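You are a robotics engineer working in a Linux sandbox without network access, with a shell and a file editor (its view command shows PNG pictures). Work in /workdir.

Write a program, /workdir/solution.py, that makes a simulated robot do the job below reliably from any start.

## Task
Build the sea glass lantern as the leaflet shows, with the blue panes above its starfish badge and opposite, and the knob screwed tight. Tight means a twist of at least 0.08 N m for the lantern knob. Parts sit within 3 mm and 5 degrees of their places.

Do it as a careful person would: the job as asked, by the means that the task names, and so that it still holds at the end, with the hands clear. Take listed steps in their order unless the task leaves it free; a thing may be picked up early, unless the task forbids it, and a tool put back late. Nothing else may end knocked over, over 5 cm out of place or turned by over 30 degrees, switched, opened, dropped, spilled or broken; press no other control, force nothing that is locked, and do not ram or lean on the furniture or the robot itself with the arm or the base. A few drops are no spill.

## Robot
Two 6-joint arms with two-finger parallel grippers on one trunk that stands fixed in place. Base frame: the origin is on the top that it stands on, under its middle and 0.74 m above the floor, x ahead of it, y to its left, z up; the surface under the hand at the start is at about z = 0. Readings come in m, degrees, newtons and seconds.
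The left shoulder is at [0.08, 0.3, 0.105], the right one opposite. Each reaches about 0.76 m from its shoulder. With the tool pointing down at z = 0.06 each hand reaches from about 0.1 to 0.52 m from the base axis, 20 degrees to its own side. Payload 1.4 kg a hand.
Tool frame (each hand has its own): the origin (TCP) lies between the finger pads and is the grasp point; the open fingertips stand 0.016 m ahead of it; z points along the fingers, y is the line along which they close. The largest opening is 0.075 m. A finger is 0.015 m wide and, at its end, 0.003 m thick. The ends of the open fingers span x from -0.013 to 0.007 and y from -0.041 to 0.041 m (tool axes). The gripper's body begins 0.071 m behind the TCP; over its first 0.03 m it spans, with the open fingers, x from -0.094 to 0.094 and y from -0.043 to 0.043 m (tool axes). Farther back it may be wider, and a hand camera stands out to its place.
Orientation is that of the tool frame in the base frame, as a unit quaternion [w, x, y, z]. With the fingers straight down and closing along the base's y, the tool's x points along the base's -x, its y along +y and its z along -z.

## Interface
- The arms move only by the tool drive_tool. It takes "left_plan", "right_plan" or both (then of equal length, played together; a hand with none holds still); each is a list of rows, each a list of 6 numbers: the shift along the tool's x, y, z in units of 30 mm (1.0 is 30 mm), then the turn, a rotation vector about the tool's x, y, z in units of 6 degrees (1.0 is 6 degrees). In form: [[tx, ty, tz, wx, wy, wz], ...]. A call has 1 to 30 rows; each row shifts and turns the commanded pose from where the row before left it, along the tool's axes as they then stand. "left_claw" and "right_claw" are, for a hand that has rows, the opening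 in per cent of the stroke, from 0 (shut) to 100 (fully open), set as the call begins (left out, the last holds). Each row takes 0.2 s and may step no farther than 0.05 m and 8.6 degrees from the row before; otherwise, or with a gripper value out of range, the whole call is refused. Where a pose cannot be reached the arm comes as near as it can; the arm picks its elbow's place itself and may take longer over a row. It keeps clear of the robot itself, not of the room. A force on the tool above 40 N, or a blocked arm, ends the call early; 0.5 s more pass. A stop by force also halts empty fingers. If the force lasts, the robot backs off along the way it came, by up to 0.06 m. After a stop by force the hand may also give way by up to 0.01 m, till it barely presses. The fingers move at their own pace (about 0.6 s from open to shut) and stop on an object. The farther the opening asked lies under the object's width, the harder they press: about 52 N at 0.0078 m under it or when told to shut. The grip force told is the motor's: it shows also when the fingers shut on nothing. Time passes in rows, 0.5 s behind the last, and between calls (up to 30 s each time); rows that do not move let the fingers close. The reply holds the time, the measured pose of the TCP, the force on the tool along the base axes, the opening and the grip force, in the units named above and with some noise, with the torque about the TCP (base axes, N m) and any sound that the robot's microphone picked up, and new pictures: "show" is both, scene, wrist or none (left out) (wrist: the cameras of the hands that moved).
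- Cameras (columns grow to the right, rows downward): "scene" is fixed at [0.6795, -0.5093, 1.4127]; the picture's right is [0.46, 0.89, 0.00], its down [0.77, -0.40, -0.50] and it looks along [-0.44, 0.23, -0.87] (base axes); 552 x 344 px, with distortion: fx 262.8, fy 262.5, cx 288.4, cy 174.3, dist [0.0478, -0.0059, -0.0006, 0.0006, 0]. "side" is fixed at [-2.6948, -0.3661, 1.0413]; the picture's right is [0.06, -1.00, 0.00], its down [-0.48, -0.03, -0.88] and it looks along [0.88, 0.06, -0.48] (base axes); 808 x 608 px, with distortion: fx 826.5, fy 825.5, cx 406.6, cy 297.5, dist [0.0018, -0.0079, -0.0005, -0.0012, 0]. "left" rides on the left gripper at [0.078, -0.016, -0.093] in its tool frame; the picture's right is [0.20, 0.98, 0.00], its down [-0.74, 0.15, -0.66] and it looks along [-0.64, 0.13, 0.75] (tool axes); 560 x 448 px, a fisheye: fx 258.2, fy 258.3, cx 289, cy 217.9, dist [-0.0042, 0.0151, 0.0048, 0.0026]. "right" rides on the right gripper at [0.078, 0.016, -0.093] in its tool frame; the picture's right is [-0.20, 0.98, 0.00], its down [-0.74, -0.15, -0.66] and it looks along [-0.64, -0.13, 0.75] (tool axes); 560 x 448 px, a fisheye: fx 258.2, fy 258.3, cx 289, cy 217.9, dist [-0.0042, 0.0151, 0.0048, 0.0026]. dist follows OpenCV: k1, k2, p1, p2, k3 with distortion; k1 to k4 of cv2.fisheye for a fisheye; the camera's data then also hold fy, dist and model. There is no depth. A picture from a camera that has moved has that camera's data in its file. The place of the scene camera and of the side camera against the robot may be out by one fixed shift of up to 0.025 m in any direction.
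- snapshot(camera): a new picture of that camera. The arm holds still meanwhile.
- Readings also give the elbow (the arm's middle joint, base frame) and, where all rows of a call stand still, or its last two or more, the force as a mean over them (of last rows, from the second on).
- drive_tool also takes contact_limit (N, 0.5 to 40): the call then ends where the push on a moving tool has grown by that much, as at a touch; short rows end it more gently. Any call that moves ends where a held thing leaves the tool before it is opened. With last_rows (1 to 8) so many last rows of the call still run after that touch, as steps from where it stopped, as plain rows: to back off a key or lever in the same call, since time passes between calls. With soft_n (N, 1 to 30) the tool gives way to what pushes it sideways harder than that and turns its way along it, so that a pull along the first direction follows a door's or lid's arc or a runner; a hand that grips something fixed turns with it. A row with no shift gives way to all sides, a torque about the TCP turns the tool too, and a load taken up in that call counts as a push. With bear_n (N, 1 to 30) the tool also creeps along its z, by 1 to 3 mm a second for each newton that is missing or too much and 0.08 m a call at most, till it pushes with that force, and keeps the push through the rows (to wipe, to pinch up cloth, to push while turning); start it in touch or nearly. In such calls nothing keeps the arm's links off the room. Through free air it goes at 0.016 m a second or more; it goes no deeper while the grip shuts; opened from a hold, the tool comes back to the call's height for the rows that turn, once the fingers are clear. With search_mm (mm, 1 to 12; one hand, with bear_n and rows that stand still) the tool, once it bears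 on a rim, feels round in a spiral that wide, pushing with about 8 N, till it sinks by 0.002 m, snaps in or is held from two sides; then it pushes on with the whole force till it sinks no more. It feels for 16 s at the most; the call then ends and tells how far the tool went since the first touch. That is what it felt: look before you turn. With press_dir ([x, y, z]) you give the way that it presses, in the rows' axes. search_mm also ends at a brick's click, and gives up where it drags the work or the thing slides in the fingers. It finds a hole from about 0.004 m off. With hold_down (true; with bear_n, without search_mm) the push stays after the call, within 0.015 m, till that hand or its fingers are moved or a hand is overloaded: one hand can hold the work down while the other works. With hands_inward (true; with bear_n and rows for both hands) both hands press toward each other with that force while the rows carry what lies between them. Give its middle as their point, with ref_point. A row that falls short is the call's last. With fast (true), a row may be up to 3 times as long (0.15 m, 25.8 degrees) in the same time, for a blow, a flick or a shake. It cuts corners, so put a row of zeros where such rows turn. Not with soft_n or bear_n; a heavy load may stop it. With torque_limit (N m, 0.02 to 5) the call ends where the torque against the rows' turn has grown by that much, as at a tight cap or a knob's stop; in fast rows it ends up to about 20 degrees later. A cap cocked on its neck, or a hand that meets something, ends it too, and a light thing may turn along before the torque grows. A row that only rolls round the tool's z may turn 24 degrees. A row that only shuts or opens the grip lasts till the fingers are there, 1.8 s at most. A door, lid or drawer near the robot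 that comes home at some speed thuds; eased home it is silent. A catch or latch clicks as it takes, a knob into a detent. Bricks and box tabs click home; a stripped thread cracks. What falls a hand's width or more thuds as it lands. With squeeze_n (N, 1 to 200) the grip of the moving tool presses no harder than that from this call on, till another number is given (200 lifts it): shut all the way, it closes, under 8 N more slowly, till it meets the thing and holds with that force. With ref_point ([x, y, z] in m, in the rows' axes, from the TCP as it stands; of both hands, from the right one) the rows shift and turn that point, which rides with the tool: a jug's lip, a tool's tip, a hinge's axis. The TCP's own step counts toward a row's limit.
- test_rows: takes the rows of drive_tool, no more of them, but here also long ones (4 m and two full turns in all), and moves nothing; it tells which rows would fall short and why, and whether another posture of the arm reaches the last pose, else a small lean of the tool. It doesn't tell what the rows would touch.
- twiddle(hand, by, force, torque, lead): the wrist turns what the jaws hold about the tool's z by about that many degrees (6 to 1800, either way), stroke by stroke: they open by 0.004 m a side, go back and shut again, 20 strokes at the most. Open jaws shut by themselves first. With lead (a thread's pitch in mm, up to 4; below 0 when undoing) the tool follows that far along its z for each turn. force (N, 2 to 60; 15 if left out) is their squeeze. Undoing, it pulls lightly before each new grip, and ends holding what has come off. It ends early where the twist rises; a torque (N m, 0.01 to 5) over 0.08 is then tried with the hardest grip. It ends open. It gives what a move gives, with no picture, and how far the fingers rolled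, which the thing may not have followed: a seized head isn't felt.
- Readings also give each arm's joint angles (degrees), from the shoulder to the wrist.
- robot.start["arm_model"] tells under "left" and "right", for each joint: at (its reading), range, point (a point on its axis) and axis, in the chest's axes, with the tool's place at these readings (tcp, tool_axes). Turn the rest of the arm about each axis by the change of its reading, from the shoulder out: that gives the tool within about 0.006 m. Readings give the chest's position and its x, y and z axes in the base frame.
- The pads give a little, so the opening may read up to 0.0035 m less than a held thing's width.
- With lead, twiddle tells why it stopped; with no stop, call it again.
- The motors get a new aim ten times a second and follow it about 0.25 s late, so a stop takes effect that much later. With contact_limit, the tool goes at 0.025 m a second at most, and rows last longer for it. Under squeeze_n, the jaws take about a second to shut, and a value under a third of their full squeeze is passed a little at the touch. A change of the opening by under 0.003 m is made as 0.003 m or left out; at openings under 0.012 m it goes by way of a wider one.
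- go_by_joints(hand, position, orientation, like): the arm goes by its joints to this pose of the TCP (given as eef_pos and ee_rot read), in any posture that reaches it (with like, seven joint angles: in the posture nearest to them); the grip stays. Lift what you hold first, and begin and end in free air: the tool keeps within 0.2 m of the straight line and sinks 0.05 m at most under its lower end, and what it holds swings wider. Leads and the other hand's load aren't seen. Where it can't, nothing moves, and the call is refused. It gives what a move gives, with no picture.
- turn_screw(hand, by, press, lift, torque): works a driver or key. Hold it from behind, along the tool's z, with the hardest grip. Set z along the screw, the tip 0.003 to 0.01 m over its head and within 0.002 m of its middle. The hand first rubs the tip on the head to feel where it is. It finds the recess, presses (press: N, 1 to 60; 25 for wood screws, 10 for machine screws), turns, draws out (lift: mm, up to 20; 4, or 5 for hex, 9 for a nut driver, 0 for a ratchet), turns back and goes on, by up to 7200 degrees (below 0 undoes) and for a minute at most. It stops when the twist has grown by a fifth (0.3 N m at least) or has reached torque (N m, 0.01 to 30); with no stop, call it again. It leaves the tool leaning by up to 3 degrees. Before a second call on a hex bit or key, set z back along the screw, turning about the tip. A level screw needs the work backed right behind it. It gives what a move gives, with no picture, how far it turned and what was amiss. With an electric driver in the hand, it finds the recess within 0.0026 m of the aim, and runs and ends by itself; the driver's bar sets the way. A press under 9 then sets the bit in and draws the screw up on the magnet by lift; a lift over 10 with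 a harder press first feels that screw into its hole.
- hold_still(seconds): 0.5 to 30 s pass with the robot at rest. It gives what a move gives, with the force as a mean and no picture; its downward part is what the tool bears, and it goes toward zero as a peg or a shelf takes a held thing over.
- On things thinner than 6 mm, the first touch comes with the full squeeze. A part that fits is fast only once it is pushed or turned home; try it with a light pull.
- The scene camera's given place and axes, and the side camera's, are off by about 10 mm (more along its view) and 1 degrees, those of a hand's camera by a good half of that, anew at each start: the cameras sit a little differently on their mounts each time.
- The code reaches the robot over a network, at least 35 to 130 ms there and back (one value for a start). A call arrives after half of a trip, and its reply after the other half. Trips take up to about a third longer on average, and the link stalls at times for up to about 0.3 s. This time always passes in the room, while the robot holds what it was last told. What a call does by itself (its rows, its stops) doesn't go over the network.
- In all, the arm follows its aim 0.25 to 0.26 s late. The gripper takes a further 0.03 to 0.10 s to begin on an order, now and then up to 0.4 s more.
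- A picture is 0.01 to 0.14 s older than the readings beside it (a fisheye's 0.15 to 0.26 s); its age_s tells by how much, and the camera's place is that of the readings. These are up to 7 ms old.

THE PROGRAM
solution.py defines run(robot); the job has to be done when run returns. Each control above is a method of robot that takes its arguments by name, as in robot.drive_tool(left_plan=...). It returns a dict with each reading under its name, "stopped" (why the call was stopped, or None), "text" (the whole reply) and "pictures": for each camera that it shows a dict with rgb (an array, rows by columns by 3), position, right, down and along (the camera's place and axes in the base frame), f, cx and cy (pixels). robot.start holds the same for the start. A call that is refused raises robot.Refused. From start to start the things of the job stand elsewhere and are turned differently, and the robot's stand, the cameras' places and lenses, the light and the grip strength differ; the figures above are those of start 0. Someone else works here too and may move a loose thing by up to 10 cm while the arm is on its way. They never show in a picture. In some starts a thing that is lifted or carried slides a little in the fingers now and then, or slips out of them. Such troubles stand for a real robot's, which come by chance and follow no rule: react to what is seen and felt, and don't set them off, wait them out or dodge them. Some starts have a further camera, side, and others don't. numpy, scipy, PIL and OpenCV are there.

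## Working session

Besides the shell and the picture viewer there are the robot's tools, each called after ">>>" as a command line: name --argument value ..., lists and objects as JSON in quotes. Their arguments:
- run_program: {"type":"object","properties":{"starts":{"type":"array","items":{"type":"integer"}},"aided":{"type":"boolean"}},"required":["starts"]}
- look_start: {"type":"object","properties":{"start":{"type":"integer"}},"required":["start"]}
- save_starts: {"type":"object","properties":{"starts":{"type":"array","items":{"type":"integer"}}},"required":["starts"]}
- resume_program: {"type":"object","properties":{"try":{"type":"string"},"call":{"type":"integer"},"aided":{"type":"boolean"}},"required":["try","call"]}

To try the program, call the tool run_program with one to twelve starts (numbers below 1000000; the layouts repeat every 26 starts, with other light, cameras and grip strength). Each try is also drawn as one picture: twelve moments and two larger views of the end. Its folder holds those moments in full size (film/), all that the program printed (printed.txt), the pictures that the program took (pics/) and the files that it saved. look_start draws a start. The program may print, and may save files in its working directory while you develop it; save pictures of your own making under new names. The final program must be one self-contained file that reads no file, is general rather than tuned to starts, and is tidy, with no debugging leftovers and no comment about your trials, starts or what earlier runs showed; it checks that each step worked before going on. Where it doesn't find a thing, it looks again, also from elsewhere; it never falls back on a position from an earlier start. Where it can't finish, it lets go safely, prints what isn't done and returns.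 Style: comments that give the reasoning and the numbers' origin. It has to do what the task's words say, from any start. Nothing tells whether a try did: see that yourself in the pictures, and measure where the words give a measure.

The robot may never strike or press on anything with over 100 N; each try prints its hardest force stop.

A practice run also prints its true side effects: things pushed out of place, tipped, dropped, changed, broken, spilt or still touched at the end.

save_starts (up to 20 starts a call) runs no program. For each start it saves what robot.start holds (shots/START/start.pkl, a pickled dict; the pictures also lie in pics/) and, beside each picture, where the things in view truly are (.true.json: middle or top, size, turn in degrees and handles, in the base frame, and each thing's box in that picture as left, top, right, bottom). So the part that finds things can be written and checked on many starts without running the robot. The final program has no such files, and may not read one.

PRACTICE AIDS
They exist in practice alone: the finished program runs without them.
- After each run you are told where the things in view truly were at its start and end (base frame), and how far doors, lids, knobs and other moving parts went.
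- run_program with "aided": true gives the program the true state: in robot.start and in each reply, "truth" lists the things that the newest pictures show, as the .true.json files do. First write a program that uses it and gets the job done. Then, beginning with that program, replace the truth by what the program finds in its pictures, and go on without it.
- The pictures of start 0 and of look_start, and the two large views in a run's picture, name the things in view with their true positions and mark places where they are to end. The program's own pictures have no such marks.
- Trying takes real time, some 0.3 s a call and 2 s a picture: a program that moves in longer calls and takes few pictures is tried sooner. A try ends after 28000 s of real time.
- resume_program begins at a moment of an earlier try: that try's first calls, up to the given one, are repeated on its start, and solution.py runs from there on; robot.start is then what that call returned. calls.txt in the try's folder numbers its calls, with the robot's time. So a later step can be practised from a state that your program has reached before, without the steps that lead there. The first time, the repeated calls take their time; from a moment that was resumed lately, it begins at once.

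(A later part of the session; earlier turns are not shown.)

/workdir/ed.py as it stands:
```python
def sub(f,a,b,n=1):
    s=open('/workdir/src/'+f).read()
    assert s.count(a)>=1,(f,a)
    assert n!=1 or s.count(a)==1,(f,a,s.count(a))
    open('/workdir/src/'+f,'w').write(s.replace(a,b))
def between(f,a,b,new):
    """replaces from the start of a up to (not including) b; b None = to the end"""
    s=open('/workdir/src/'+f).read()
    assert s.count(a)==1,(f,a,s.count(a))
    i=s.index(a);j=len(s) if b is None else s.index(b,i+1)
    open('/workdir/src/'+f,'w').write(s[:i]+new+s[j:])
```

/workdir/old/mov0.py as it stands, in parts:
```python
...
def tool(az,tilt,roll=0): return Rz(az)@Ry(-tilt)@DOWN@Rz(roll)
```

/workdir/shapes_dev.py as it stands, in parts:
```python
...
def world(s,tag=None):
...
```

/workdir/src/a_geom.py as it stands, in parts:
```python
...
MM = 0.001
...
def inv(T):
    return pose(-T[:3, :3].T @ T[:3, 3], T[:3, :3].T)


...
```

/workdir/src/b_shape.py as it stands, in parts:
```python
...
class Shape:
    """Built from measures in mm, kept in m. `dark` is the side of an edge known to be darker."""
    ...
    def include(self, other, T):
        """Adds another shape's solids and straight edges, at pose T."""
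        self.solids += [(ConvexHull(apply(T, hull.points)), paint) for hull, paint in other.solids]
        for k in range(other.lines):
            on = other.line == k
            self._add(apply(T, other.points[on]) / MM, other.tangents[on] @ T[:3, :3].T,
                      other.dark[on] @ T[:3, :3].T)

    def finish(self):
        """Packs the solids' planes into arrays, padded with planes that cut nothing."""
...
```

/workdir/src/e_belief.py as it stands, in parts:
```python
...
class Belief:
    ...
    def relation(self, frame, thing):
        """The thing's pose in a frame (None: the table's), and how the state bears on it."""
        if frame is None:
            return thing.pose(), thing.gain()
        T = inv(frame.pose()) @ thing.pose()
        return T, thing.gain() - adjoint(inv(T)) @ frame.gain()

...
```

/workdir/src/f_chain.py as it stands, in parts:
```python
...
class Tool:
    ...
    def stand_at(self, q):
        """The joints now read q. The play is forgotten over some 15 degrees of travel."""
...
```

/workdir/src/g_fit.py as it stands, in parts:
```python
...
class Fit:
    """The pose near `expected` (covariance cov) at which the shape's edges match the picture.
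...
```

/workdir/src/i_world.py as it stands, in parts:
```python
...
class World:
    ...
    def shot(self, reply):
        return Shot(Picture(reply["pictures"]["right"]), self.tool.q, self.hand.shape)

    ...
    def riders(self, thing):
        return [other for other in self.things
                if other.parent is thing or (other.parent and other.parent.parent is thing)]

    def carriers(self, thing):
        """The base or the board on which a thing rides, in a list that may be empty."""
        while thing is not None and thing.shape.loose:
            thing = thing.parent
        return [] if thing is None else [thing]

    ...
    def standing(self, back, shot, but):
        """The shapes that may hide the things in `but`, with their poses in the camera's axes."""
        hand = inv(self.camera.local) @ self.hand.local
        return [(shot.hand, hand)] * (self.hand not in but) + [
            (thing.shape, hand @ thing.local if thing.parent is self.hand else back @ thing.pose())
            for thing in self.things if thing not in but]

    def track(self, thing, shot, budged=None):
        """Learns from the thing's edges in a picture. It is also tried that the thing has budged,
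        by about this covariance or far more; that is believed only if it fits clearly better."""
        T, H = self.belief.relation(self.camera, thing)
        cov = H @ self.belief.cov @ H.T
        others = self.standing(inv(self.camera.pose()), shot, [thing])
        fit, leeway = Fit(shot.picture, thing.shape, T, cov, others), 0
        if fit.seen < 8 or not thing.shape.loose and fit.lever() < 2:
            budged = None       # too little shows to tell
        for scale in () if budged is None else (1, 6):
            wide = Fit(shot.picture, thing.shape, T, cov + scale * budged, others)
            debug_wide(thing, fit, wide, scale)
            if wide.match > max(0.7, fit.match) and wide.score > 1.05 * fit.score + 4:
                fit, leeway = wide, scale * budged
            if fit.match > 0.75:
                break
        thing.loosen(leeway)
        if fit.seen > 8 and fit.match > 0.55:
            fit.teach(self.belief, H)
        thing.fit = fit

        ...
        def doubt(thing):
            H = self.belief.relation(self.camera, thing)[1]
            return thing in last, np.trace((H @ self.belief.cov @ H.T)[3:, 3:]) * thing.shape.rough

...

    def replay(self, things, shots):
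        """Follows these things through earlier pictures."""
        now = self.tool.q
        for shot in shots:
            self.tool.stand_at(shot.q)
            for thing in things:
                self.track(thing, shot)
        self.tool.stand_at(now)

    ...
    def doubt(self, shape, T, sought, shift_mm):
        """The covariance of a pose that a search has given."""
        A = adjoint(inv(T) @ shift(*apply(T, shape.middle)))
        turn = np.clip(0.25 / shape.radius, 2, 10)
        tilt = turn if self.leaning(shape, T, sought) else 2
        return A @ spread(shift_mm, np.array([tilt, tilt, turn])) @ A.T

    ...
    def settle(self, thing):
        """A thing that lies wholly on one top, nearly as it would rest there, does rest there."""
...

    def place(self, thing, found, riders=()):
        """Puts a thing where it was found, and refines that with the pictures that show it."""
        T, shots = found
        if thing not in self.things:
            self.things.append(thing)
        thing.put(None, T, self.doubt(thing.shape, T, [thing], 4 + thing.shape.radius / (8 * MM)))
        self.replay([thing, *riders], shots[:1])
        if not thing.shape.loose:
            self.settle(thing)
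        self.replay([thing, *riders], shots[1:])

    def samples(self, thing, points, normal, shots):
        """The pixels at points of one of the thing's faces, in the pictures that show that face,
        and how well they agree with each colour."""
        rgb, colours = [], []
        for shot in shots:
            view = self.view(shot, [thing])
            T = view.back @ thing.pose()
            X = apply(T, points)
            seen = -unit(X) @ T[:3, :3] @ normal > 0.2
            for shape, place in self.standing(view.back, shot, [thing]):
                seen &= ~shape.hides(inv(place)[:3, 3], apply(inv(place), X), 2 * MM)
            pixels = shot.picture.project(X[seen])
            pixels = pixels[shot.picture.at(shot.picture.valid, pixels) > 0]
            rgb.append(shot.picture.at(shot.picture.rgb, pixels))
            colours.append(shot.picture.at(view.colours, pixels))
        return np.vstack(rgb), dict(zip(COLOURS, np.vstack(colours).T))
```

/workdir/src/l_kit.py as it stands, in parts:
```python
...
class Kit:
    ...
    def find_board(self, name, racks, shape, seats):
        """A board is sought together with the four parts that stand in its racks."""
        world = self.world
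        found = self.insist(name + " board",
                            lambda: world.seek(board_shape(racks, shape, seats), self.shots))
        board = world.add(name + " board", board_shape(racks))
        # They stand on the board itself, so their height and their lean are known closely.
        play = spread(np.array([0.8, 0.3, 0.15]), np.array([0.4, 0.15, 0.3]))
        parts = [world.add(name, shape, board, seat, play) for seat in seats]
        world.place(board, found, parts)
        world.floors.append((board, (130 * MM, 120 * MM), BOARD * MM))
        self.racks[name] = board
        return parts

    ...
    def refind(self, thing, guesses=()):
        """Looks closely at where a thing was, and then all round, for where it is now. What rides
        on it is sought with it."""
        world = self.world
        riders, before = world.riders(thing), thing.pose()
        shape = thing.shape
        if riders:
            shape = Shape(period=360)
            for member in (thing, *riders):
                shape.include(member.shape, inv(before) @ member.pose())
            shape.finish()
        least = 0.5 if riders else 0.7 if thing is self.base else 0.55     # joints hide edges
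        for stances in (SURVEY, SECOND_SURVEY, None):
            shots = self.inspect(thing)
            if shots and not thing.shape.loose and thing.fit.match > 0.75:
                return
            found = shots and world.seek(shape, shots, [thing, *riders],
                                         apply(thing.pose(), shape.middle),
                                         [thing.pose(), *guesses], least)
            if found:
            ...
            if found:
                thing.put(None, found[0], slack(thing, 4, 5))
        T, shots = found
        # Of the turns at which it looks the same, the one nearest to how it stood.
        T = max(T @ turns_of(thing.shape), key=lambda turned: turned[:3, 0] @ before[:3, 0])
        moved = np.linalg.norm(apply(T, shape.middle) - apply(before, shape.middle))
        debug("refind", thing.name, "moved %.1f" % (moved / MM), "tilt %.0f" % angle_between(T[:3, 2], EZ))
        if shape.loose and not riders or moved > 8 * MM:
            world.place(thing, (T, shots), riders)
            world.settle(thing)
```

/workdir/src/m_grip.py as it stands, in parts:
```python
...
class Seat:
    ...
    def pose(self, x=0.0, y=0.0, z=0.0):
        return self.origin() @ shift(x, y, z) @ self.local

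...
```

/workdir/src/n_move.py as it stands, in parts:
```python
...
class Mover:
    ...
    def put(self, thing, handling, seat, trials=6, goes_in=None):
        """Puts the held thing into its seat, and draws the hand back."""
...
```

```bash
cd /workdir && cat src/n_move.py && cat src/o_job.py
```

```text
# ----------------------------------------------------------------------------------------------
# Picking up and putting in. Nothing is forced: the soft wrist would let a pushed part turn in the
# pads, so each part is lined up by sight, and its progress downward tells whether it goes in.
# ----------------------------------------------------------------------------------------------

# Where a part is tried if it does not go in, in steps of 2.5 times its play.
PROBES = np.array([(0, 0), (0, 0), (1, 0), (-1, 0), (0, 1), (0, -1), (1, 1), (-1, -1), (1, -1), (-1, 1)])


class Mover:
    def __init__(self, world, arm):
        self.world, self.arm, self.planner = world, arm, arm.planner

    def aside(self, hand, opening):
        """The roomiest straight way for the open hand, from this pose out into free air: poses
        7.5 mm apart, the last one's joint angles, and the least room on the way."""
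        planner, best, choice = self.planner, -np.inf, None
        obstacles = planner.obstacles()
        back, distances = -hand[:3, 2], 7.5 * MM * np.arange(1, 15)
        for k, way in enumerate((back, unit(back + EZ), EZ, unit(back + unit(back * (1, 1, 0))))):
            poses = np.array([shift(*way * distance) @ hand for distance in distances])
            q, reached = planner.solve(poses)
            room = np.where(reached, planner.clearance(q, opening, obstacles), -1)
            least = np.minimum.accumulate(room)
            worth = np.minimum(least, 5 * MM) + 0.3 * np.minimum(room, 20 * MM) \
                - 0.02 * np.abs(distances - 45 * MM) - 0.2 * MM * k
            end = 3 + worth[3:].argmax()
            if worth[end] > best:
                best, choice = worth[end], (poses[:end + 1], q[end], least[end])
        return choice

    def confirm(self, thing, least):
        self.arm.look(*self.world.carriers(thing) or [thing])      # a rack moves with its board
        if thing.fit.seen > 8 and thing.fit.match < least:
            raise Trouble(f"the {thing.name} is not where it was")

    def centre(self, hand):
        """Makes up for what friction has left of a move to this pose of the hand."""
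        pads = apply(self.world.tool.pose(), 6 * MM * EZ)
        miss = apply(hand, 6 * MM * EZ) - pads
        debug("grip miss", miss / MM)
        if np.linalg.norm(miss) > 8 * MM:
            raise Trouble("something is in the hand's way")
        if np.abs(miss).max() > 1.5 * MM:
            self.arm.nudge(pads, miss, rest=1)

    def reach(self, thing, handling, hold, least=0.75):
        """Brings the open fingers round a thing, with two looks on the way."""
        arm = self.arm
        arm.travel(self.aside(thing.pose() @ hold, handling.open)[1], handling.open, rest=3, show="wrist")
        self.confirm(thing, least)
        way, _, room = self.aside(thing.pose() @ hold, handling.open)
        if room < 0:
            raise Trouble(f"no room for the fingers at the {thing.name}")
        arm.slide(way[2], rest=3, show="wrist")
        self.confirm(thing, least)
        arm.slide(thing.pose() @ hold, 6 * MM, rest=2)
        self.centre(thing.pose() @ hold)

    def clasp(self, thing, handling, squeeze):
        self.arm.shut(squeeze)
        # The pads give, so the opening reads up to 3.5 mm under the width.
        if not max(handling.width - 5 * MM, handling.width / 2) < self.arm.opening < handling.width + 3 * MM:
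            raise Trouble(f"the fingers did not close on the {thing.name}")

    def pick(self, thing, handling, hold, lift, least):
        arm, world = self.arm, self.world
        self.reach(thing, handling, hold, least)
        self.clasp(thing, handling, handling.squeeze)
        world.jostle(thing.parent)
        thing.hand_over(world.hand)
        arm.held, arm.grasp = thing, arm.opening
        thing.loosen(in_pads(thing, (0.6, 2, 0.6), (2, 0.5, 2)))
        try:
            arm.slide(shift(z=lift) @ world.tool.pose(), 6 * MM, rest=3, show="wrist", touching=True)
        except Trouble:     # it may still be in its rack, which must not be dragged along
            arm.held = None
            thing.hand_over(None)
            raise
        # Once free, it lies midway between the pads, and flat faces lie flush with them.
        askew = 0.3 if thing.shape.period else 50
        thing.confine(world.hand, inv(hold), in_pads(thing, (50, 0.2, 50), (askew, 50, askew)))
        arm.look()
        debug("in hand", to_twist(hold @ thing.local) / np.repeat([MM, DEG], 3), "opening", arm.opening)

    def hold(self, thing):
        """The hand in the axes of the thing that it holds."""
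        return inv(self.world.hand.local @ thing.local)

    def over(self, thing, seat, offset, height):
        """The joint angles that hold the thing this far above where it is clear of its seat. The
        wrist stands as it must at the entry, so only the large joints are left to move."""
        hold = self.hold(thing)
        hand = seat.pose(*offset, seat.entry) @ hold
        q, reached = self.planner.solve(hand[None], leeway=5)
        if not reached[0]:
            raise Trouble(f"the arm cannot hold the {thing.name} over its place")
        return self.planner.raised(self.planner.nearest(hand, q[0]), inv(hold)[:3, 3],
                                   seat.clear - seat.entry + height)

    def arrive(self, thing, handling, seat):
        """Carries the thing to above its seat, and returns the height at which to let go. The arm
        ends a long move up to 8 mm off. A slide in the fingers calls for a new plan."""
        for _ in range(3):
            cost, let_go = rate_seat(self.planner, thing, seat, handling, self.hold(thing)[None], 4)
            if not np.isfinite(cost.min()):
                raise Trouble(f"the {thing.name} cannot be put in as it is held")
            seat.local, hold = seat.local @ turns_of(thing.shape)[cost.argmin()], self.hold(thing)
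            self.arm.travel(self.over(thing, seat, (0, 0), 20 * MM), rest=3, show="wrist")
            self.arm.look(*self.world.carriers(seat.frame))
            debug_miss("arrive", thing, seat)
            if np.abs(to_twist(inv(hold) @ self.hold(thing)) / np.repeat([MM, DEG], 3)).max() < 4:
                break
        group = [] if seat.frame is None else [seat.frame, *self.world.riders(seat.frame)]
        seen = np.array([member.fit.seen for member in group])
        if seen.sum() > 20 and seen @ [member.fit.match for member in group] < 0.55 * seen.sum():
            raise Trouble(f"the {seat.frame.name} is not where it was")
        return let_go[cost.argmin(), 0]

    def nudge_to(self, thing, seat, spot):
        """Nudges the held thing toward a spot above its seat; returns what is left."""
        foot = thing.pose()[:3, 3]
        self.arm.nudge(foot, seat.pose(*spot)[:3, 3] - foot)
        debug_miss("nudge %.0f" % (spot[2] / MM), thing, seat)
        return seat.miss(thing) - spot

    def line_up(self, thing, handling, seat, offset):
        """Brings the held thing to 2 mm over the entry; False if something is in its way."""
        self.arm.follow([self.over(thing, seat, offset, 7 * MM)], 4 * MM, rest=3, show="wrist",
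                        touching=True)
        self.arm.look(*self.world.carriers(seat.frame))
        debug_miss("hover", thing, seat)
        for height in sorted({seat.clear, seat.entry}, reverse=True):
            for count in range(4):
                miss = self.nudge_to(thing, seat, np.r_[offset, height + 2 * MM])
                if np.abs(miss[:2]).max() < handling.play and miss[2] < 1.2 * MM:
                    break
                if count and miss[2] > 2.5 * MM:
                    return False
        return True

    def lower(self, thing, seat, offset, let_go):
        """Lowers the lined-up thing to the height at which to let go; False if it sticks."""
        for depth in (2 * MM, 6 * MM):
            if depth < seat.entry + 1 * MM:
                miss = self.nudge_to(thing, seat, np.r_[offset, seat.entry - depth])
                if miss[2] > 3 * MM or np.hypot(*miss[:2]) > 4 * MM:
                    return False
        # A long way has a check half way down. At the end the thing is aimed 1 mm too deep.
        way = seat.entry - let_go
        for height in [seat.entry - 25 * MM] * int(way > 40 * MM) + [let_go - 1 * MM]:
            self.arm.slide(seat.pose(z=height) @ self.hold(thing), 4 * MM, rest=3, show="wrist",
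                           touching=True)
            self.world.jostle(seat.frame)
            self.arm.look()
            debug_miss("down %.0f" % (height / MM), thing, seat)
            miss = seat.miss(thing)
            if miss[2] - height > np.clip(way / 2, 4 * MM, 10 * MM) + 1 * MM \
                    or seat.entry and (np.hypot(*miss[:2]) > 5 * MM or seat.skew(thing) > 5):
                return False
        return True

    def draw_out(self, thing, seat):
        self.world.jostle(seat.frame)
        if seat.miss(thing)[2] < seat.clear - 8 * MM:
            self.arm.slide(seat.pose(z=seat.clear + 2 * MM) @ self.hold(thing), 5 * MM, touching=True)

    def put(self, thing, handling, seat, trials=6, goes_in=None):
        """Puts the held thing into its seat, and draws the hand back."""
        let_go = self.arrive(thing, handling, seat)
        try:
            for offset in 2.5 * handling.play * PROBES[:trials]:
                debug("TRIAL", offset / MM)
                if self.line_up(thing, handling, seat, offset) \
                        and (goes_in or self.lower)(thing, seat, offset, let_go):
                    break
                self.draw_out(thing, seat)
            else:
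                raise Trouble(f"the {thing.name} does not go in")
        except Trouble:
            if self.arm.held:
                self.draw_out(thing, seat)
                self.arm.follow([self.over(thing, seat, (0, 0), 15 * MM)], 4 * MM, touching=True)
            raise
        self.arm.open(handling.open)
        if seat.entry:
            thing.put(seat.frame, seat.local, slack(thing, 0.8, 0.8))
        else:
            thing.hand_over(seat.frame)
            thing.loosen(slack(thing, 2, 2))
        self.withdraw()
        self.world.jostle(seat.frame)
        self.arm.look(thing)
        debug_miss("left", thing, seat)

    def withdraw(self):
        self.arm.slide(self.aside(self.world.tool.pose(), self.arm.opening)[0][-1], rest=3, show="wrist")


# ----------------------------------------------------------------------------------------------
# The job, in the leaflet's order.
# ----------------------------------------------------------------------------------------------

DETOUR = 25         # what it costs to lay a part down and grip it anew
TRIES = 8           # for each step
TWIST = 0.11        # N m: the 0.08 asked for, and the noise of the torque reading


class Job:
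    def __init__(self, robot):
        self.world = World(robot.start)
        self.planner = Planner(self.world, robot.start)
        self.arm = Arm(robot, self.world, self.planner)
        self.mover = Mover(self.world, self.arm)
        self.kit = None
        self.random = np.random.default_rng(0)
        self.todo = []

    # Choosing grips, and places to lay a part down.

    def free_spots(self, thing):
        """The two roomiest level places within easy reach, between the arm's foot and the kit."""
        world, foot = self.world, self.world.chain.points[0]
        x, y = np.meshgrid(*[np.arange(-0.4, 0.4, 0.015)] * 2)
        spots = np.c_[x.ravel(), y.ravel(), 0 * x.ravel()] + foot * (1, 1, 0)
        known = ConvexHull(np.vstack([foot] + [apply(top.pose(), top.shape.corners)
                                               for top, _, _ in world.floors])[:, :2]).equations
        spots = spots[(spots[:, :2] @ known[:, :2].T + known[:, 2]).max(1) < -20 * MM]
        spots[:, 2] = world.floor(spots)
        radius = thing.shape.radius
        steps = np.ptp([world.floor(spots + (radius + 10 * MM) * rot(EZ * a * DEG)[:, 0])
                        for a in range(0, 360, 30)] + [spots[:, 2]], axis=0)
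        spots = spots[(steps == 0) & (spots[:, 2] <= BOARD * MM)]
        room = np.min([shape.distance(apply(inv(T), spots + (0, 0, 0.06)))
                       for shape, T in self.planner.fixed], 0) - 0.04
        for other in set(world.things) - {thing}:
            points = apply(other.pose(), other.shape.cloud)
            points = thin(points[points[:, 2] > (BOARD + 4) * MM, :2], 10 * MM)
            room = np.minimum(room, np.linalg.norm(spots[:, None, :2] - points, axis=2).min(1))
        reach = np.linalg.norm((spots - foot)[:, :2], axis=1)
        worth = np.minimum(room - radius, 0.07) - 0.4 * np.abs(reach - 0.29)
        worth[room < radius + 15 * MM] = -np.inf
        chosen = []
        while len(chosen) < 2 and np.isfinite(worth).any():
            chosen.append(spots[worth.argmax()])
            worth[np.linalg.norm(spots - chosen[-1], axis=1) < 0.08] = -np.inf
        return chosen

    def rests(self, thing, handling):
        """Where a part can be laid down: in its empty racks, or on free spots."""
        rests = []
        if handling in (POST, PANE):
            name, seats, depth = ("post", POST_SEATS, 16) if handling is POST else ("pane", PANE_SEATS, 14)
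            rests = [Seat(self.kit.racks[name], local, depth) for local in seats]
            others = [other for other in self.world.things if other is not thing and other.shape.loose]
            rests = [rest for rest in rests
                     if all(np.linalg.norm(rest.miss(other)) > 25 * MM for other in others)]
        if handling is not PANE:
            shape = thing.shape
            poses = [shape.resting(yaw, tilt) for tilt in shape.tilts[handling is POST:2]
                     for yaw in range(0, 360 if tilt else max(shape.period, 1), 30)]
            rests += [Seat(None, shift(*spot) @ T) for spot in self.free_spots(thing) for T in poses]
        return rests

    def choose(self, thing, handling, seat, failures):
        """The grip to take, how far to lift, and where to go then: to the seat, or to a rest from
        which there is a grip for the seat. After failures the costs are mixed up, so that the same
        is not tried again, and the margins are smaller."""
        planner, grips, leeway = self.planner, handling.grips, min(failures, 3)

        def rate(goal):
            return rate_seat(planner, thing, goal, handling, grips, leeway)[0].min(0)

        if not thing.shape.period:      # a round part's y axis is taken level
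            thing.turn(spin(heading(thing.pose()[2, :2])))
        miss, lift = seat.miss(thing), handling.lift
        if np.hypot(*miss[:2]) < 20 * MM:       # it is stuck on the way into its seat
            lift = max(lift, seat.clear + 4 * MM - miss[2])
        start = rate_grips(planner, thing, thing.pose(), handling, grips, leeway, lift)[0]
        end = np.where(handling.final, rate(seat), np.inf)
        costs = handling.costs + 2 * failures * self.random.random(len(grips))
        stops, goals, turns = [start.min(0), end], [None, seat], turns_of(thing.shape)
        for _ in range(40):
            stops[0] = start.min(0)
            if len(goals) == 2 and (stops[0] + end + costs).min() > DETOUR:
                goals += self.rests(thing, handling)
                stops += map(rate, goals[2:])
            legs = np.array(stops)[:, None] + stops + costs
            length, after = dijkstra(legs.min(2) + DETOUR, indices=1, return_predecessors=True)
            if not np.isfinite(length[0]):
                break
            k = legs[0, after[0]].argmin()
            turn = start[:, k].argmin()
            room = self.mover.aside(thing.pose() @ turns[turn] @ grips[k], handling.open)[2]
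            if room > (1 - leeway / 3) * MM:
                debug("choose", thing.name, "cost %.1f" % (length[0] - DETOUR), "tilt %.0f" % (angle_between(grips[k][:3, 2], -EZ) * np.sign(grips[k][0, 2])), "height %.0f x %.0f" % (grips[k][2, 3] / MM, grips[k][0, 3] / MM), "goal", after[0], goals[after[0]].pose()[:3, 2:].T.ravel().round(2))
                thing.turn(turns[turn])
                return grips[k], lift, goals[after[0]]
            start[turn, k] = np.inf
        raise Trouble(f"the hand finds no way to take the {thing.name} to its place")

    def park(self, thing, handling):
        """Lays the held part down where that is easiest."""
        hold = self.mover.hold(thing)[None]
        rests = self.rests(thing, handling)
        costs = [rate_seat(self.planner, thing, rest, handling, hold, 2)[0].min() for rest in rests]
        for k in np.argsort(costs)[:3]:
            with suppress(Trouble):
                self.mover.put(thing, handling, rests[k])
            if not self.arm.held:
                return
        raise Trouble(f"no place to lay the {thing.name} down")

    # Fitting one part.

    def seated(self, thing, seat):
        """Whether the last picture shows the part in its seat. It cannot truly lie too deep, but
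        a rounded rim makes it seem so."""
        miss = seat.miss(thing, thing.shape.middle)
        miss[2] *= 1 if miss[2] > 0 else 0.3
        return thing in self.world.things and not self.arm.held \
            and thing.fit.seen > 8 and thing.fit.match > 0.7 \
            and np.linalg.norm(miss) < 2.8 * MM and seat.skew(thing) < 5

    def release(self, handling):
        self.arm.open(max(handling.open, self.arm.opening))
        with suppress(Trouble):
            self.mover.withdraw()

    def recover(self, thing, handling, seat, regrip):
        """Looks for where things are now. A part that is still held gets one more try as it is."""
        arm, kit = self.arm, self.kit
        if not arm.held:
            self.release(handling)
        kit.refind(kit.base)
        if arm.held and regrip:
            self.park(thing, handling)
        if not arm.held:
            if thing.parent in kit.racks.values():
                kit.refind(thing.parent)
            kit.refind(thing, [seat.pose()])

    def bring(self, thing, handling, seat, failures):
        """Takes a part to its seat, laying it down on the way as often as its grips need."""
        for _ in range(4):
            goal = seat
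            if not self.arm.held:
                hold, lift, goal = self.choose(thing, handling, seat, failures)
                self.mover.pick(thing, handling, hold, lift, 0.6 if failures else 0.75)
            self.mover.put(thing, handling, goal, 6 + 2 * failures,
                           self.catches if goal.frame is self.kit.roof else None)
            if goal is seat:
                break
            self.kit.refind(thing)
        if not self.seated(thing, seat):
            self.kit.inspect(thing)
        if not self.seated(thing, seat):
            raise Trouble("it does not sit in its place")

    def fit(self, thing, handling, seat):
        debug("=====", thing.name)
        for count in range(TRIES):
            try:
                if count:
                    self.recover(thing, handling, seat, count % 2 == 0)
                elif thing.shape.radius < SMALL:
                    self.kit.refind(thing)      # how a small part lies shows only from near by
                if not self.seated(thing, seat):
                    self.bring(thing, handling, seat, count)
                thing.hand_over(seat.frame)
                return
            except Trouble as trouble:
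                debug("TROUBLE", trouble)
                reason = trouble
        raise Trouble(f"{thing.name}: {reason}")

    # The knob.

    def knob_height(self):
        """Looks, and tells how far the knob is over the roof's cap."""
        knob, roof = self.kit.knob, self.kit.roof
        roof.loosen(slack(roof, (1, 1, 0.3), (0.3, 0.3, 1)))        # its play in the frame
        self.world.jostle(roof)
        self.arm.look(roof)
        return (inv(roof.pose()) @ knob.pose())[2, 3] - CAP * MM

    def catches(self, knob, seat, offset, _):
        """Sets the knob on the stud. If the thread has caught, a light pull lifts the roof too."""
        mover, roof = self.mover, self.kit.roof
        mover.nudge_to(knob, seat, np.r_[offset, -0.5 * MM])
        debug("landed", self.knob_height() / MM)
        resting, before = roof.local, seat.pose(z=-0.5 * MM)
        mover.nudge_to(knob, seat, np.r_[offset, 6 * MM])
        roof.loosen(slack(roof, (0.5, 0.5, 3), 1.5))
        height = self.knob_height()
        debug("pulled", height / MM, "roof", (roof.local[2, 3] - resting[2, 3]) / MM)
        roof.put(self.kit.base, resting, slack(roof, 0.5, 0.3))
        if height > 10 * MM:
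            return False
        self.arm.nudge(knob.pose()[:3, 3], (before - knob.pose())[:3, 3])
        return True

    def sweep(self):
        """The grip and the headings for a stroke round the knob, of up to 105 degrees. The less the
        hand leans, the less the soft wrist has to bear."""
        knob, planner = self.kit.knob, self.planner
        headings, strokes = np.arange(180, -180, -5), []
        for tilt in (30, 35, 40, 45):
            hands = np.array([shift(*knob.pose()[:3, 3]) @ spin(a) @ grip(tilt, 9) for a in headings])
            q, reached = planner.solve(hands, leeway=-1)
            reached &= planner.clearance(q, 45 * MM, planner.obstacles([knob])) > 2 * MM
            for first, last in np.flatnonzero(np.diff(np.r_[0, reached, 0])).reshape(-1, 2):
                count = min(last - first, 22)
                strokes.append((count - 0.4 * tilt, tilt, headings[(first + last - count) // 2:][:count]))
        _, tilt, headings = max(strokes, key=lambda stroke: stroke[0], default=(0, 0, []))
        if len(headings) < 7:
            raise Trouble("the arm has no room to turn the knob")
        debug("sweep", headings[0], headings[-1], tilt)
        return grip(tilt, 9), headings

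    def screw(self):
        """The hand cannot stand upright over the lantern, so it swings round the knob, leaning,
        stroke by stroke. The thread has 6 turns of 1 mm. Once the knob is tight the pads slip on
        it, at 0.007 N m for each newton of squeeze, which spares the thread. They would soon walk
        off it, so the twist is read every 35 degrees."""
        arm, mover, base, knob = self.arm, self.mover, self.kit.base, self.kit.knob
        hold, headings = self.sweep()
        legs = np.array_split(np.arange(1, len(headings)), (len(headings) + 5) // 7)

        def hands():
            """Swinging round the base's axis draws the loose roof toward the middle."""
            axis = apply(base.pose(), (inv(base.pose()) @ knob.pose())[2, 3] * EZ)
            return np.array([shift(*axis) @ spin(a) @ hold for a in headings])

        middle = len(headings) // 2
        knob.turn(spin(headings[middle] - heading(knob.pose()[:3, 0])))
        mover.reach(knob, KNOB, hold)
        arm.follow(self.planner.solve(hands())[0][middle::-1], rest=2, touching=True)
        # The reading holds the joints' friction too, some 0.07 N m, which free strokes show.
        free, tight, turned, height = [[0.07] for _ in legs], 0, 0, self.knob_height()
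        while tight < 2:
            if turned > 10 * 360:
                raise Trouble("the knob does not come tight")
            mover.centre(hands()[0])
            mover.clasp(knob, KNOB, 30 if turned < 7.5 * 360 else 45)
            route = self.planner.solve(hands())[0]
            for leg, readings in zip(legs, free):
                # A push of 1.5 N keeps the roof down.
                arm.follow([q + arm.strain(q, -1.5 * EZ) for q in route[leg]], rest=2, touching=True)
                turned += 5 * len(leg)
                torque = arm.reply["right_torque"][2]
                debug("leg", leg[0], "torque", torque, "over %.2f" % (torque - np.median(readings)))
                if height < 3.5 * MM and torque - np.median(readings) > TWIST:
                    tight += 1
                    break
                tight = 0
                readings.append(torque)
            arm.follow(route[leg[-1] - 1::-1], rest=2, touching=True, wait=2, right_claw=arm.claw(42 * MM))
            arm.anchor()
            knob.loosen(slack(knob, 0.5, 0.5))
            height = self.knob_height()
            debug("stroke", turned, "torque", torque, "height %.1f" % (height / MM), "match %.2f" % knob.fit.match, "roof", self.kit.roof.local[:2, 3] / MM)
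        arm.follow(route[1:middle], touching=True)

    def tighten(self):
        for count in range(3):
            try:
                if count:
                    self.release(KNOB)
                    self.kit.refind(self.kit.base)
                self.screw()
                return self.release(KNOB)
            except Trouble as trouble:
                debug("TROUBLE", trouble)
                reason = trouble
        self.release(KNOB)
        raise reason

    # The whole.

    def steps(self):
        """Each seat, with the like parts that can go there and their handling. Far seats come
        before near ones, which would be in the arm's way. The heights are those measured on the
        built lantern."""
        kit, base, foot = self.kit, self.kit.base, self.world.chain.points[0]

        def outward(items):
            return sorted(items, key=lambda item: np.linalg.norm((item.pose()[:3, 3] - foot)[:2]))

        steps = [([kit.holder], HOLDER, Seat(base, shift(z=DECK * MM), entry=6)),
                 ([kit.candle], CANDLE, Seat(kit.holder, shift(z=3 * MM), entry=19))]
        sockets = [Seat(base, shift(x * PITCH * MM, y * PITCH * MM, 14.6 * MM), entry=17.4)
                   for x, y in CORNERS]
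        posts = outward(kit.posts)[::-1]
        steps += [(posts, POST, seat) for seat in outward(sockets)[::-1]]
        # A pane has to pass between the posts' pins before it meets their grooves.
        for colour, turns in (("blue", (0, 180)), ("green", (90, 270))):
            slots = [Seat(base, spin(turn) @ shift(0, -PITCH * MM, DECK * MM), entry=95, clear=105, drop=50)
                     for turn in turns]
            panes = outward(pane for pane in kit.panes if colour in pane.name)
            steps += [(panes, PANE, seat) for seat in outward(slots)[::-1]]
        return steps + [([kit.frame], FRAME, Seat(base, shift(z=127 * MM), entry=10)),
                        ([kit.roof], ROOF, Seat(base, shift(z=129 * MM), entry=8)),
                        ([kit.knob], KNOB, Seat(kit.roof, shift(z=(CAP + 7.5) * MM), entry=2.5))]

    def handiest(self, parts, handling, seat):
        """The first of some like parts that the hand has a way for."""
        for thing in parts[:-1]:
            with suppress(Trouble):
                self.choose(thing, handling, seat, 0)
                return thing
        return parts[-1]

    def build(self):
        if not self.kit:
            self.kit = Kit(self.world, self.arm)
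            self.todo = self.steps()
        while self.todo:
            parts, handling, seat = self.todo[0]
            thing = self.handiest(parts, handling, seat)
            self.fit(thing, handling, seat)
            parts.remove(thing)
            self.todo.pop(0)
            debug_save(self, str(13 - len(self.todo)))
        self.tighten()

    def leave(self):
        """Lays down what is still held, and takes the hand well clear of the lantern."""
        arm, thing = self.arm, self.arm.held
        if thing:
            handling = self.todo[0][1]
            with suppress(Trouble):
                self.park(thing, handling)
            if arm.held:        # then straight down, till it bears on something
                height = apply(thing.pose(), thing.shape.corners)[:, 2].min()
                with suppress(Trouble):
                    arm.slide(shift(z=-height) @ self.world.tool.pose(), 5 * MM, contact_limit=8)
                thing.hand_over(None)
                self.release(handling)
        if self.kit:
            self.kit.survey(SURVEY[:1])


def run(robot):
    job = Job(robot)
    try:
        job.build()
        debug("DONE")
    except Trouble as trouble:
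        debug("GAVE UP", trouble)
        counts = Counter(parts[0].name for parts, _, _ in job.todo)
        left = [f"fit {count} x {name}" for name, count in counts.items()] if job.kit else ["fit the parts"]
        print(f"Stopped: {trouble}. Not done:", ", ".join(left + ["tighten the knob"]))
    with suppress(Trouble):
        job.leave()
```

```bash
cd /workdir && cp -r src old/src_ctx9 && python - <<'E'
from ed import *
f='src/i_world.py'
sub(f,'''    def carriers(self, thing):''','''    def whole(self, thing):
        """The shape of a thing together with all that rides on it."""
        if not self.riders(thing):
            return thing.shape
        shape = Shape(period=360, rough=thing.shape.rough)
        for member in (thing, *self.riders(thing)):
            shape.include(member.shape, inv(thing.pose()) @ member.pose())
        return shape.finish()

    def carriers(self, thing):''')
sub(f,'''    def track(self, thing, shot, budged=None):
        """Learns from the thing's edges in a picture. It is also tried that the thing has budged,
        by about this covariance or far more; that is believed only if it fits clearly better."""
        T, H = self.belief.relation(self.camera, thing)
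        cov = H @ self.belief.cov @ H.T
        others = self.standing(inv(self.camera.pose()), shot, [thing])
        fit, leeway = Fit(shot.picture, thing.shape, T, cov, others), 0
''','''    def track(self, thing, shot, budged=None, whole=None):
        """Learns from the edges of the thing, or of the whole that it carries, in a picture. It is
        also tried that the thing has budged, by about this covariance or far more; that is
        believed only if it fits clearly better."""
        T, H = self.belief.relation(self.camera, thing)
        cov = H @ self.belief.cov @ H.T
        others = self.standing(inv(self.camera.pose()), shot, [thing] + self.riders(thing) * bool(whole))
        fit, leeway = Fit(shot.picture, whole or thing.shape, T, cov, others), 0
''')
sub(f,'''    def replay(self, things, shots):''','''    def replay(self, things, shots, whole=None):''')
sub(f,'''                self.track(thing, shot)
        self.tool.stand_at(now)''','''                self.track(thing, shot, whole=whole)
        self.tool.stand_at(now)''')
between(f,'''    def place(self, thing, found, riders=()):''','''    def samples(''','''    def place(self, thing, found):
        """Puts a thing where it was found, and refines that with the pictures that show it. The
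        edges of a bare board are easily mistaken, so what it carries is first fitted with it."""
        T, shots = found
        if thing not in self.things:
            self.things.append(thing)
        thing.put(None, T, self.doubt(thing.shape, T, [thing], 4 + thing.shape.radius / (8 * MM)))
        if not thing.shape.loose:
            self.settle(thing)
        self.replay([thing], shots, self.whole(thing))
        self.replay(self.riders(thing), shots)

''')
f='src/l_kit.py'
sub(f,"world.place(board, found, parts)","world.place(board, found)")
sub(f,'''        riders, before = world.riders(thing), thing.pose()
        shape = thing.shape
        if riders:
            shape = Shape(period=360)
            for member in (thing, *riders):
                shape.include(member.shape, inv(before) @ member.pose())
            shape.finish()
''','''        riders, shape, before = world.riders(thing), world.whole(thing), thing.pose()
''')
sub(f,"world.place(thing, (T, shots), riders)","world.place(thing, (T, shots))")
E
cat ed.py; grep -n "def place" -A16 src/i_world.py; sed -n 1,176p src/b_shape.py; cat dev.py build.py
```

```text
def sub(f,a,b,n=1):
    s=open('/workdir/src/'+f).read()
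    assert s.count(a)>=1,(f,a)
    assert n!=1 or s.count(a)==1,(f,a,s.count(a))
    open('/workdir/src/'+f,'w').write(s.replace(a,b))
def between(f,a,b,new):
    """replaces from the start of a up to (not including) b; b None = to the end"""
    s=open('/workdir/src/'+f).read()
    assert s.count(a)==1,(f,a,s.count(a))
    i=s.index(a);j=len(s) if b is None else s.index(b,i+1)
    open('/workdir/src/'+f,'w').write(s[:i]+new+s[j:])
233:    def place(self, thing, found, riders=()):
234-        """Puts a thing where it was found, and refines that with the pictures that show it."""
235-        T, shots = found
236-        if thing not in self.things:
237-            self.things.append(thing)
238-        thing.put(None, T, self.doubt(thing.shape, T, [thing], 4 + thing.shape.radius / (8 * MM)))
239-        self.replay([thing, *riders], shots[:1])
240-        if not thing.shape.loose:
241-            self.settle(thing)
242-        self.replay([thing, *riders], shots[1:])
243-
244-    def samples(self, thing, points, normal, shots):
245-        """The pixels at points of one of the thing's faces, in the pictures that show that face,
246-        and how well they agree with each colour."""
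247-        rgb, colours = [], []
248-        for shot in shots:
249-            view = self.view(shot, [thing])


# ----------------------------------------------------------------------------------------------
# Shapes: convex solids (for hiding and for collisions) and edges (to be matched in pictures).
# ----------------------------------------------------------------------------------------------

CORNERS = ((1, 1), (-1, 1), (-1, -1), (1, -1))


class Shape:
    """Built from measures in mm, kept in m. `dark` is the side of an edge known to be darker."""

    def __init__(self, paint="pale", period=90, tilts=(0,), rough=1):
        self.paint = paint              # the colour of the solids added next
        self.period = period            # the turn about z after which it looks the same; 0: round
        self.tilts = tilts              # the turns about x at which it can rest on a table
        self.rough = rough              # how much less exact than usual its measures are
        self.solids = []                # (convex hull, colour)
        self.mantles = []               # round walls, whose outline depends on the view
        self.points, self.tangents, self.dark = (np.zeros((0, 3)) for _ in range(3))
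        self.line = np.zeros(0, int)    # which edge each point belongs to
        self.lines = 0
        self.blunt = []                 # the edges that show only where they bound the shape
        self.glossy = False

    def solid(self, corners):
        self.solids.append((ConvexHull(np.array(corners, float) * MM), self.paint))

    def block(self, x, y, z):
        self.solid([(a, b, c) for a in x for b in y for c in z])

    def drum(self, *rims):
        """A convex round solid through rims given as (radius, z)."""
        a = np.arange(16) * np.pi / 8
        self.solid([(r * np.cos(t), r * np.sin(t), z) for r, z in rims for t in a])

    def tube(self, inner, outer, z):
        for k in range(8):
            a = (k + np.array([0, 0.5, 1])) * np.pi / 4
            wall = [(outer, t) for t in a] + [(inner / np.cos(np.pi / 8), t) for t in a[::2]]
            self.solid([(r * np.cos(t), r * np.sin(t), h) for r, t in wall for h in z])

    def _add(self, points, tangents, dark):
        self.points = np.vstack([self.points, points * MM])
        self.tangents = np.vstack([self.tangents, np.broadcast_to(unit(tangents), points.shape)])
        self.dark = np.vstack([self.dark, np.broadcast_to(dark, points.shape)])
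        self.line = np.r_[self.line, np.full(len(points), self.lines)]
        self.lines += 1

    def edge(self, a, b, count, dark=(0, 0, 0)):
        a, b = np.array(a, float), np.array(b, float)
        share = (np.arange(count) + 1.0) / (count + 1)
        self._add(a + share[:, None] * (b - a), b - a, np.array(dark, float))

    def square(self, half, z, count, at=(0, 0), dark=0):
        """The four sides of a level square; dark is +1 for darker inside, -1 for outside."""
        for k in range(4):
            out, side = rot(EZ * k * np.pi / 2)[:, :2].T
            middle = np.array([*at, z]) + half * out
            self.edge(middle - half * side, middle + half * side, count, -dark * out)

    def rectangle(self, x, y, z):
        for k in (0, 1):
            self.edge((x[0], y[k], z), (x[1], y[k], z), int(x[1] - x[0]) // 12 + 1)
            self.edge((x[k], y[0], z), (x[k], y[1], z), int(y[1] - y[0]) // 12 + 1)

    def uprights(self, half, z, count):
        for x, y in CORNERS:
            self.edge((x * half, y * half, z[0]), (x * half, y * half, z[1]), count)

    def circle(self, radius, z, count, dark=0):
        for a in np.split(np.arange(count) * 2 * np.pi / count, 4):
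            out = np.c_[np.cos(a), np.sin(a), 0 * a]
            self._add(radius * out + z * EZ, np.cross(EZ, out), -dark * out)

    def shoulder(self, radius, z, count):
        self.circle(radius, z, count)
        self.blunt += range(self.lines - 4, self.lines)

    def mantle(self, low, high, count):
        """The wall between two rims, each (radius, z)."""
        self.mantles.append((np.array(low) * MM, np.array(high) * MM, count))

    def include(self, other, T):
        """Adds another shape's solids and straight edges, at pose T."""
        self.solids += [(ConvexHull(apply(T, hull.points)), paint) for hull, paint in other.solids]
        for k in range(other.lines):
            on = other.line == k
            self._add(apply(T, other.points[on]) / MM, other.tangents[on] @ T[:3, :3].T,
                      other.dark[on] @ T[:3, :3].T)

    def finish(self):
        """Packs the solids' planes into arrays, padded with planes that cut nothing."""
        planes = [np.unique(hull.equations.round(7), axis=0) for hull, _ in self.solids]
        self.normals = np.zeros((len(planes), max(map(len, planes)), 3), np.float32)
        self.offsets = np.ones(self.normals.shape[:2], np.float32)
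        for k, own in enumerate(planes):
            self.normals[k, :len(own)], self.offsets[k, :len(own)] = own[:, :3], -own[:, 3]
        self.corners = np.vstack([hull.points for hull, _ in self.solids])
        self.low, self.high = self.corners.min(0), self.corners.max(0)
        self.middle = (self.low + self.high) / 2
        self.radius = np.linalg.norm(self.corners - self.middle, axis=1).max()
        self.loose = self.radius < 0.1      # a part, not the base, a board or the leaflet
        return self

    @cached_property
    def skin(self):
        """Points strewn evenly over the surface, with their normals and colours."""
        triangles = np.vstack([hull.points[hull.simplices] for hull, _ in self.solids])
        normals = np.vstack([hull.equations[:, :3] for hull, _ in self.solids])
        paints = np.concatenate([[list(COLOURS).index(paint)] * hull.nsimplex
                                 for hull, paint in self.solids])
        sides = triangles[:, 1:] - triangles[:, :1]
        area = np.linalg.norm(np.cross(sides[:, 0], sides[:, 1]), axis=1)
        random = np.random.default_rng(0)
        k = random.choice(len(area), 3000, p=area / area.sum())
        points = (random.dirichlet((1, 1, 1), len(k))[:, None] @ triangles[k])[:, 0]
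        bare = self.distance(points + 0.2 * MM * normals[k]) > 0
        return points[bare], normals[k][bare], paints[k][bare]

    @cached_property
    def cloud(self):
        """Corners and surface points some 6 mm apart, to be tested against other shapes."""
        points = np.vstack([self.corners, self.points, self.skin[0]])
        return points[np.unique(np.floor(points / (6 * MM)), axis=0, return_index=True)[1]]

    def resting(self, yaw, tilt):
        """The pose in which it lies on the plane z = 0, with its middle over the origin."""
        T = spin(yaw) @ spin(tilt, EX)
        return shift(*-apply(T, self.middle)[:2], -apply(T, self.corners)[:, 2].min()) @ T

    def edges(self, eye):
        """Points, tangents, dark sides and edge numbers, with the outlines as seen from eye."""
        parts = [(self.points, self.tangents, self.dark, self.line)]
        for k, ((r0, z0), (r1, z1), count) in enumerate(self.mantles):
            # The line of sight grazes a cone where it lies in the cone's tangent plane.
            reach = (r0 + (r1 - r0) * (eye[2] - z0) / (z1 - z0)) / (np.hypot(*eye[:2]) + 1e-9)
            for side in (0, 1) if abs(reach) < 0.9 else ():
                a = np.arctan2(eye[1], eye[0]) + (2 * side - 1) * np.arccos(reach)
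                out = np.array([np.cos(a), np.sin(a), 0])
                low, high = r0 * out + z0 * EZ, r1 * out + z1 * EZ
                points = low + np.outer((np.arange(count) + 1.0) / (count + 1), high - low)
                parts.append((points, np.tile(unit(high - low), (count, 1)), points * 0,
                              np.full(count, self.lines + 2 * k + side)))
        return [np.concatenate(column) for column in zip(*parts)]

    def shows(self, eye, points, line):
        """Which of its own edge points can be made out from eye."""
        behind = points + np.isin(line, self.blunt)[:, None] * 3 * MM * unit(points - eye)
        shown = ~self.hides(eye, behind, -0.15 * MM)
        if self.glossy:     # a face seen at under 12 degrees mirrors what is around it
            on = np.abs(points @ self.normals[0].T - self.offsets[0]) < 0.01 * MM
            shown &= (on * (unit(eye - points) @ self.normals[0].T)).max(1) > 0.2
        return shown

    def hides(self, eye, points, grow):
        """Which points lie behind or in the shape, grown by `grow`, as seen from eye."""
        rays = points - eye
        share = np.clip(rays @ (self.middle - eye) / (rays * rays).sum(1), 0, 1)
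        miss = np.linalg.norm(eye + share[:, None] * rays - self.middle, axis=1)
        near = np.flatnonzero(miss < self.radius + 2 * abs(grow))
        hidden = np.zeros(len(points), bool)
        if len(near):
            room = (self.offsets + grow - self.normals @ eye).astype(np.float32)[..., None]
            slope = self.normals @ rays[near].T.astype(np.float32)
            slope[slope == 0] = 1e-12
            cut = room / slope
            enter = np.maximum(np.where(slope < 0, cut, 0).max(1), 0)
            leave = np.minimum(np.where(slope > 0, cut, 1).min(1), 1)
            hidden[near] = (enter < leave).any(0)
        return hidden

    def distance(self, points):
        """A lower bound of each point's distance from the shape; below zero inside."""
        gaps = self.normals @ points.T.astype(np.float32) - self.offsets[..., None]
        return gaps.max(1).min(0)
import pickle,glob,os,json,sys,time
for f in sorted(glob.glob('/workdir/src/[a-y]_*.py')): exec(compile(open(f).read(),f,'exec'))
from mont import mont
np.set_printoptions(precision=3,suppress=True,linewidth=190)
def load(run):
    log=pickle.load(open(f'{run}/log.pkl','rb'))
    files={c:sorted(glob.glob(f'{run}/pics/*_{c}.png'))[1:] for c in('left','right')}
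    out=[];k={'left':0,'right':0}
    for l in log:
        for c,p in l['pics'].items():
            if c in k:
                f=files[c][k[c]];k[c]+=1
                out.append(dict(file=f,hand=c,meta={**p,'rgb':cv2.imread(f)[...,::-1]},l=l))
    return out
def start(s): return pickle.load(open(f'/workdir/shots/{s}/start.pkl','rb'))
def truth(s):
    th={}
    for k in (s%26,s%26+26):
      for f in glob.glob(f'/workdir/shots/{k}/pics/*.true.json'):
        for t in json.load(open(f))['things']: th[(t['name'],tuple(t['centre']))]=t
    th=list(th.values());names={t['name'] for t in th};dy=-0.07*(s%26 in(4,22))
    def add(n,c,y=-45): 
        if n not in names: th.append(dict(name=n,centre=c,yaw=y,tilt=0))
    add('lantern base',[0.398,-0.175+dy,0.019]);add('brass candle holder',[0.209,-0.063+dy,0.019])
    for n,k,x in(('lantern post board','lantern post',.096),('lantern pane board','mosaic pane',-.0745)):
        P=[t for t in th if t['name'].endswith(k)];c=np.mean([t['centre'] for t in P],0);y=P[0]['yaw']
        add(n,list(c-x*np.array([np.cos(y*DEG),np.sin(y*DEG),0])),y)
    return th
def draw(pic,outs,scale=2):
    im=cv2.resize(pic.rgb[...,::-1].astype('u1'),None,fx=scale,fy=scale,interpolation=cv2.INTER_CUBIC)
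    for o in outs:
        ms=getattr(o,'misses',None);o=getattr(o,'outline',o)
        if not hasattr(o,'pixels'): continue
        for k,p in enumerate(o.pixels):
            col=(0,0,255) if ms is None or not abs(ms[k])<1 else (0,255,0)
            cv2.circle(im,tuple(((p+0.5)*scale*16-8).astype(int)),16,col,-1,cv2.LINE_AA,4)
    return im
def debug(*a): print(*a)
def debug_call(*a): pass
def debug_look(*a): pass
def debug_trail(*a): pass
def debug_save(*a): pass
def debug_trail(*a): pass
def debug_save(*a): pass
class _Robot:
    class Refused(Exception): pass
def ck(path):
    class U(pickle.Unpickler):
        def persistent_load(self, k): return _Robot() if k == "robot" else globals()[k]
    return U(open(path, "rb")).load()[0]
def debug_miss(*a): pass
def debug_wide(*a): pass
"""build.py [final|extra.py ...]: joins src/[a-y]_*.py into solution.py"""
import glob,sys,re
text=''.join(open(f).read() for f in sorted(glob.glob('/workdir/src/[a-y]_*.py')))
if sys.argv[1:]==['final']:
    text=''.join(l for l in text.splitlines(True) if not re.match(r'\s*debug(_\w+)?\(',l))
else:
    text+=open('/workdir/src/z_debug.py').read()+''.join('\n\n'+open(f).read() for f in sys.argv[1:])
compile(text,'solution.py','exec')
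open('/workdir/solution.py','w').write(text)
print(len(text.splitlines()),'lines')Traceback (most recent call last):
  File "<stdin>", line 3, in <module>
  File "/workdir/ed.py", line 2, in sub
    s=open('/workdir/src/'+f).read()
      ~~~~^^^^^^^^^^^^^^^^^^^
FileNotFoundError: [Errno 2] No such file or directory: '/workdir/src/src/i_world.py'
```

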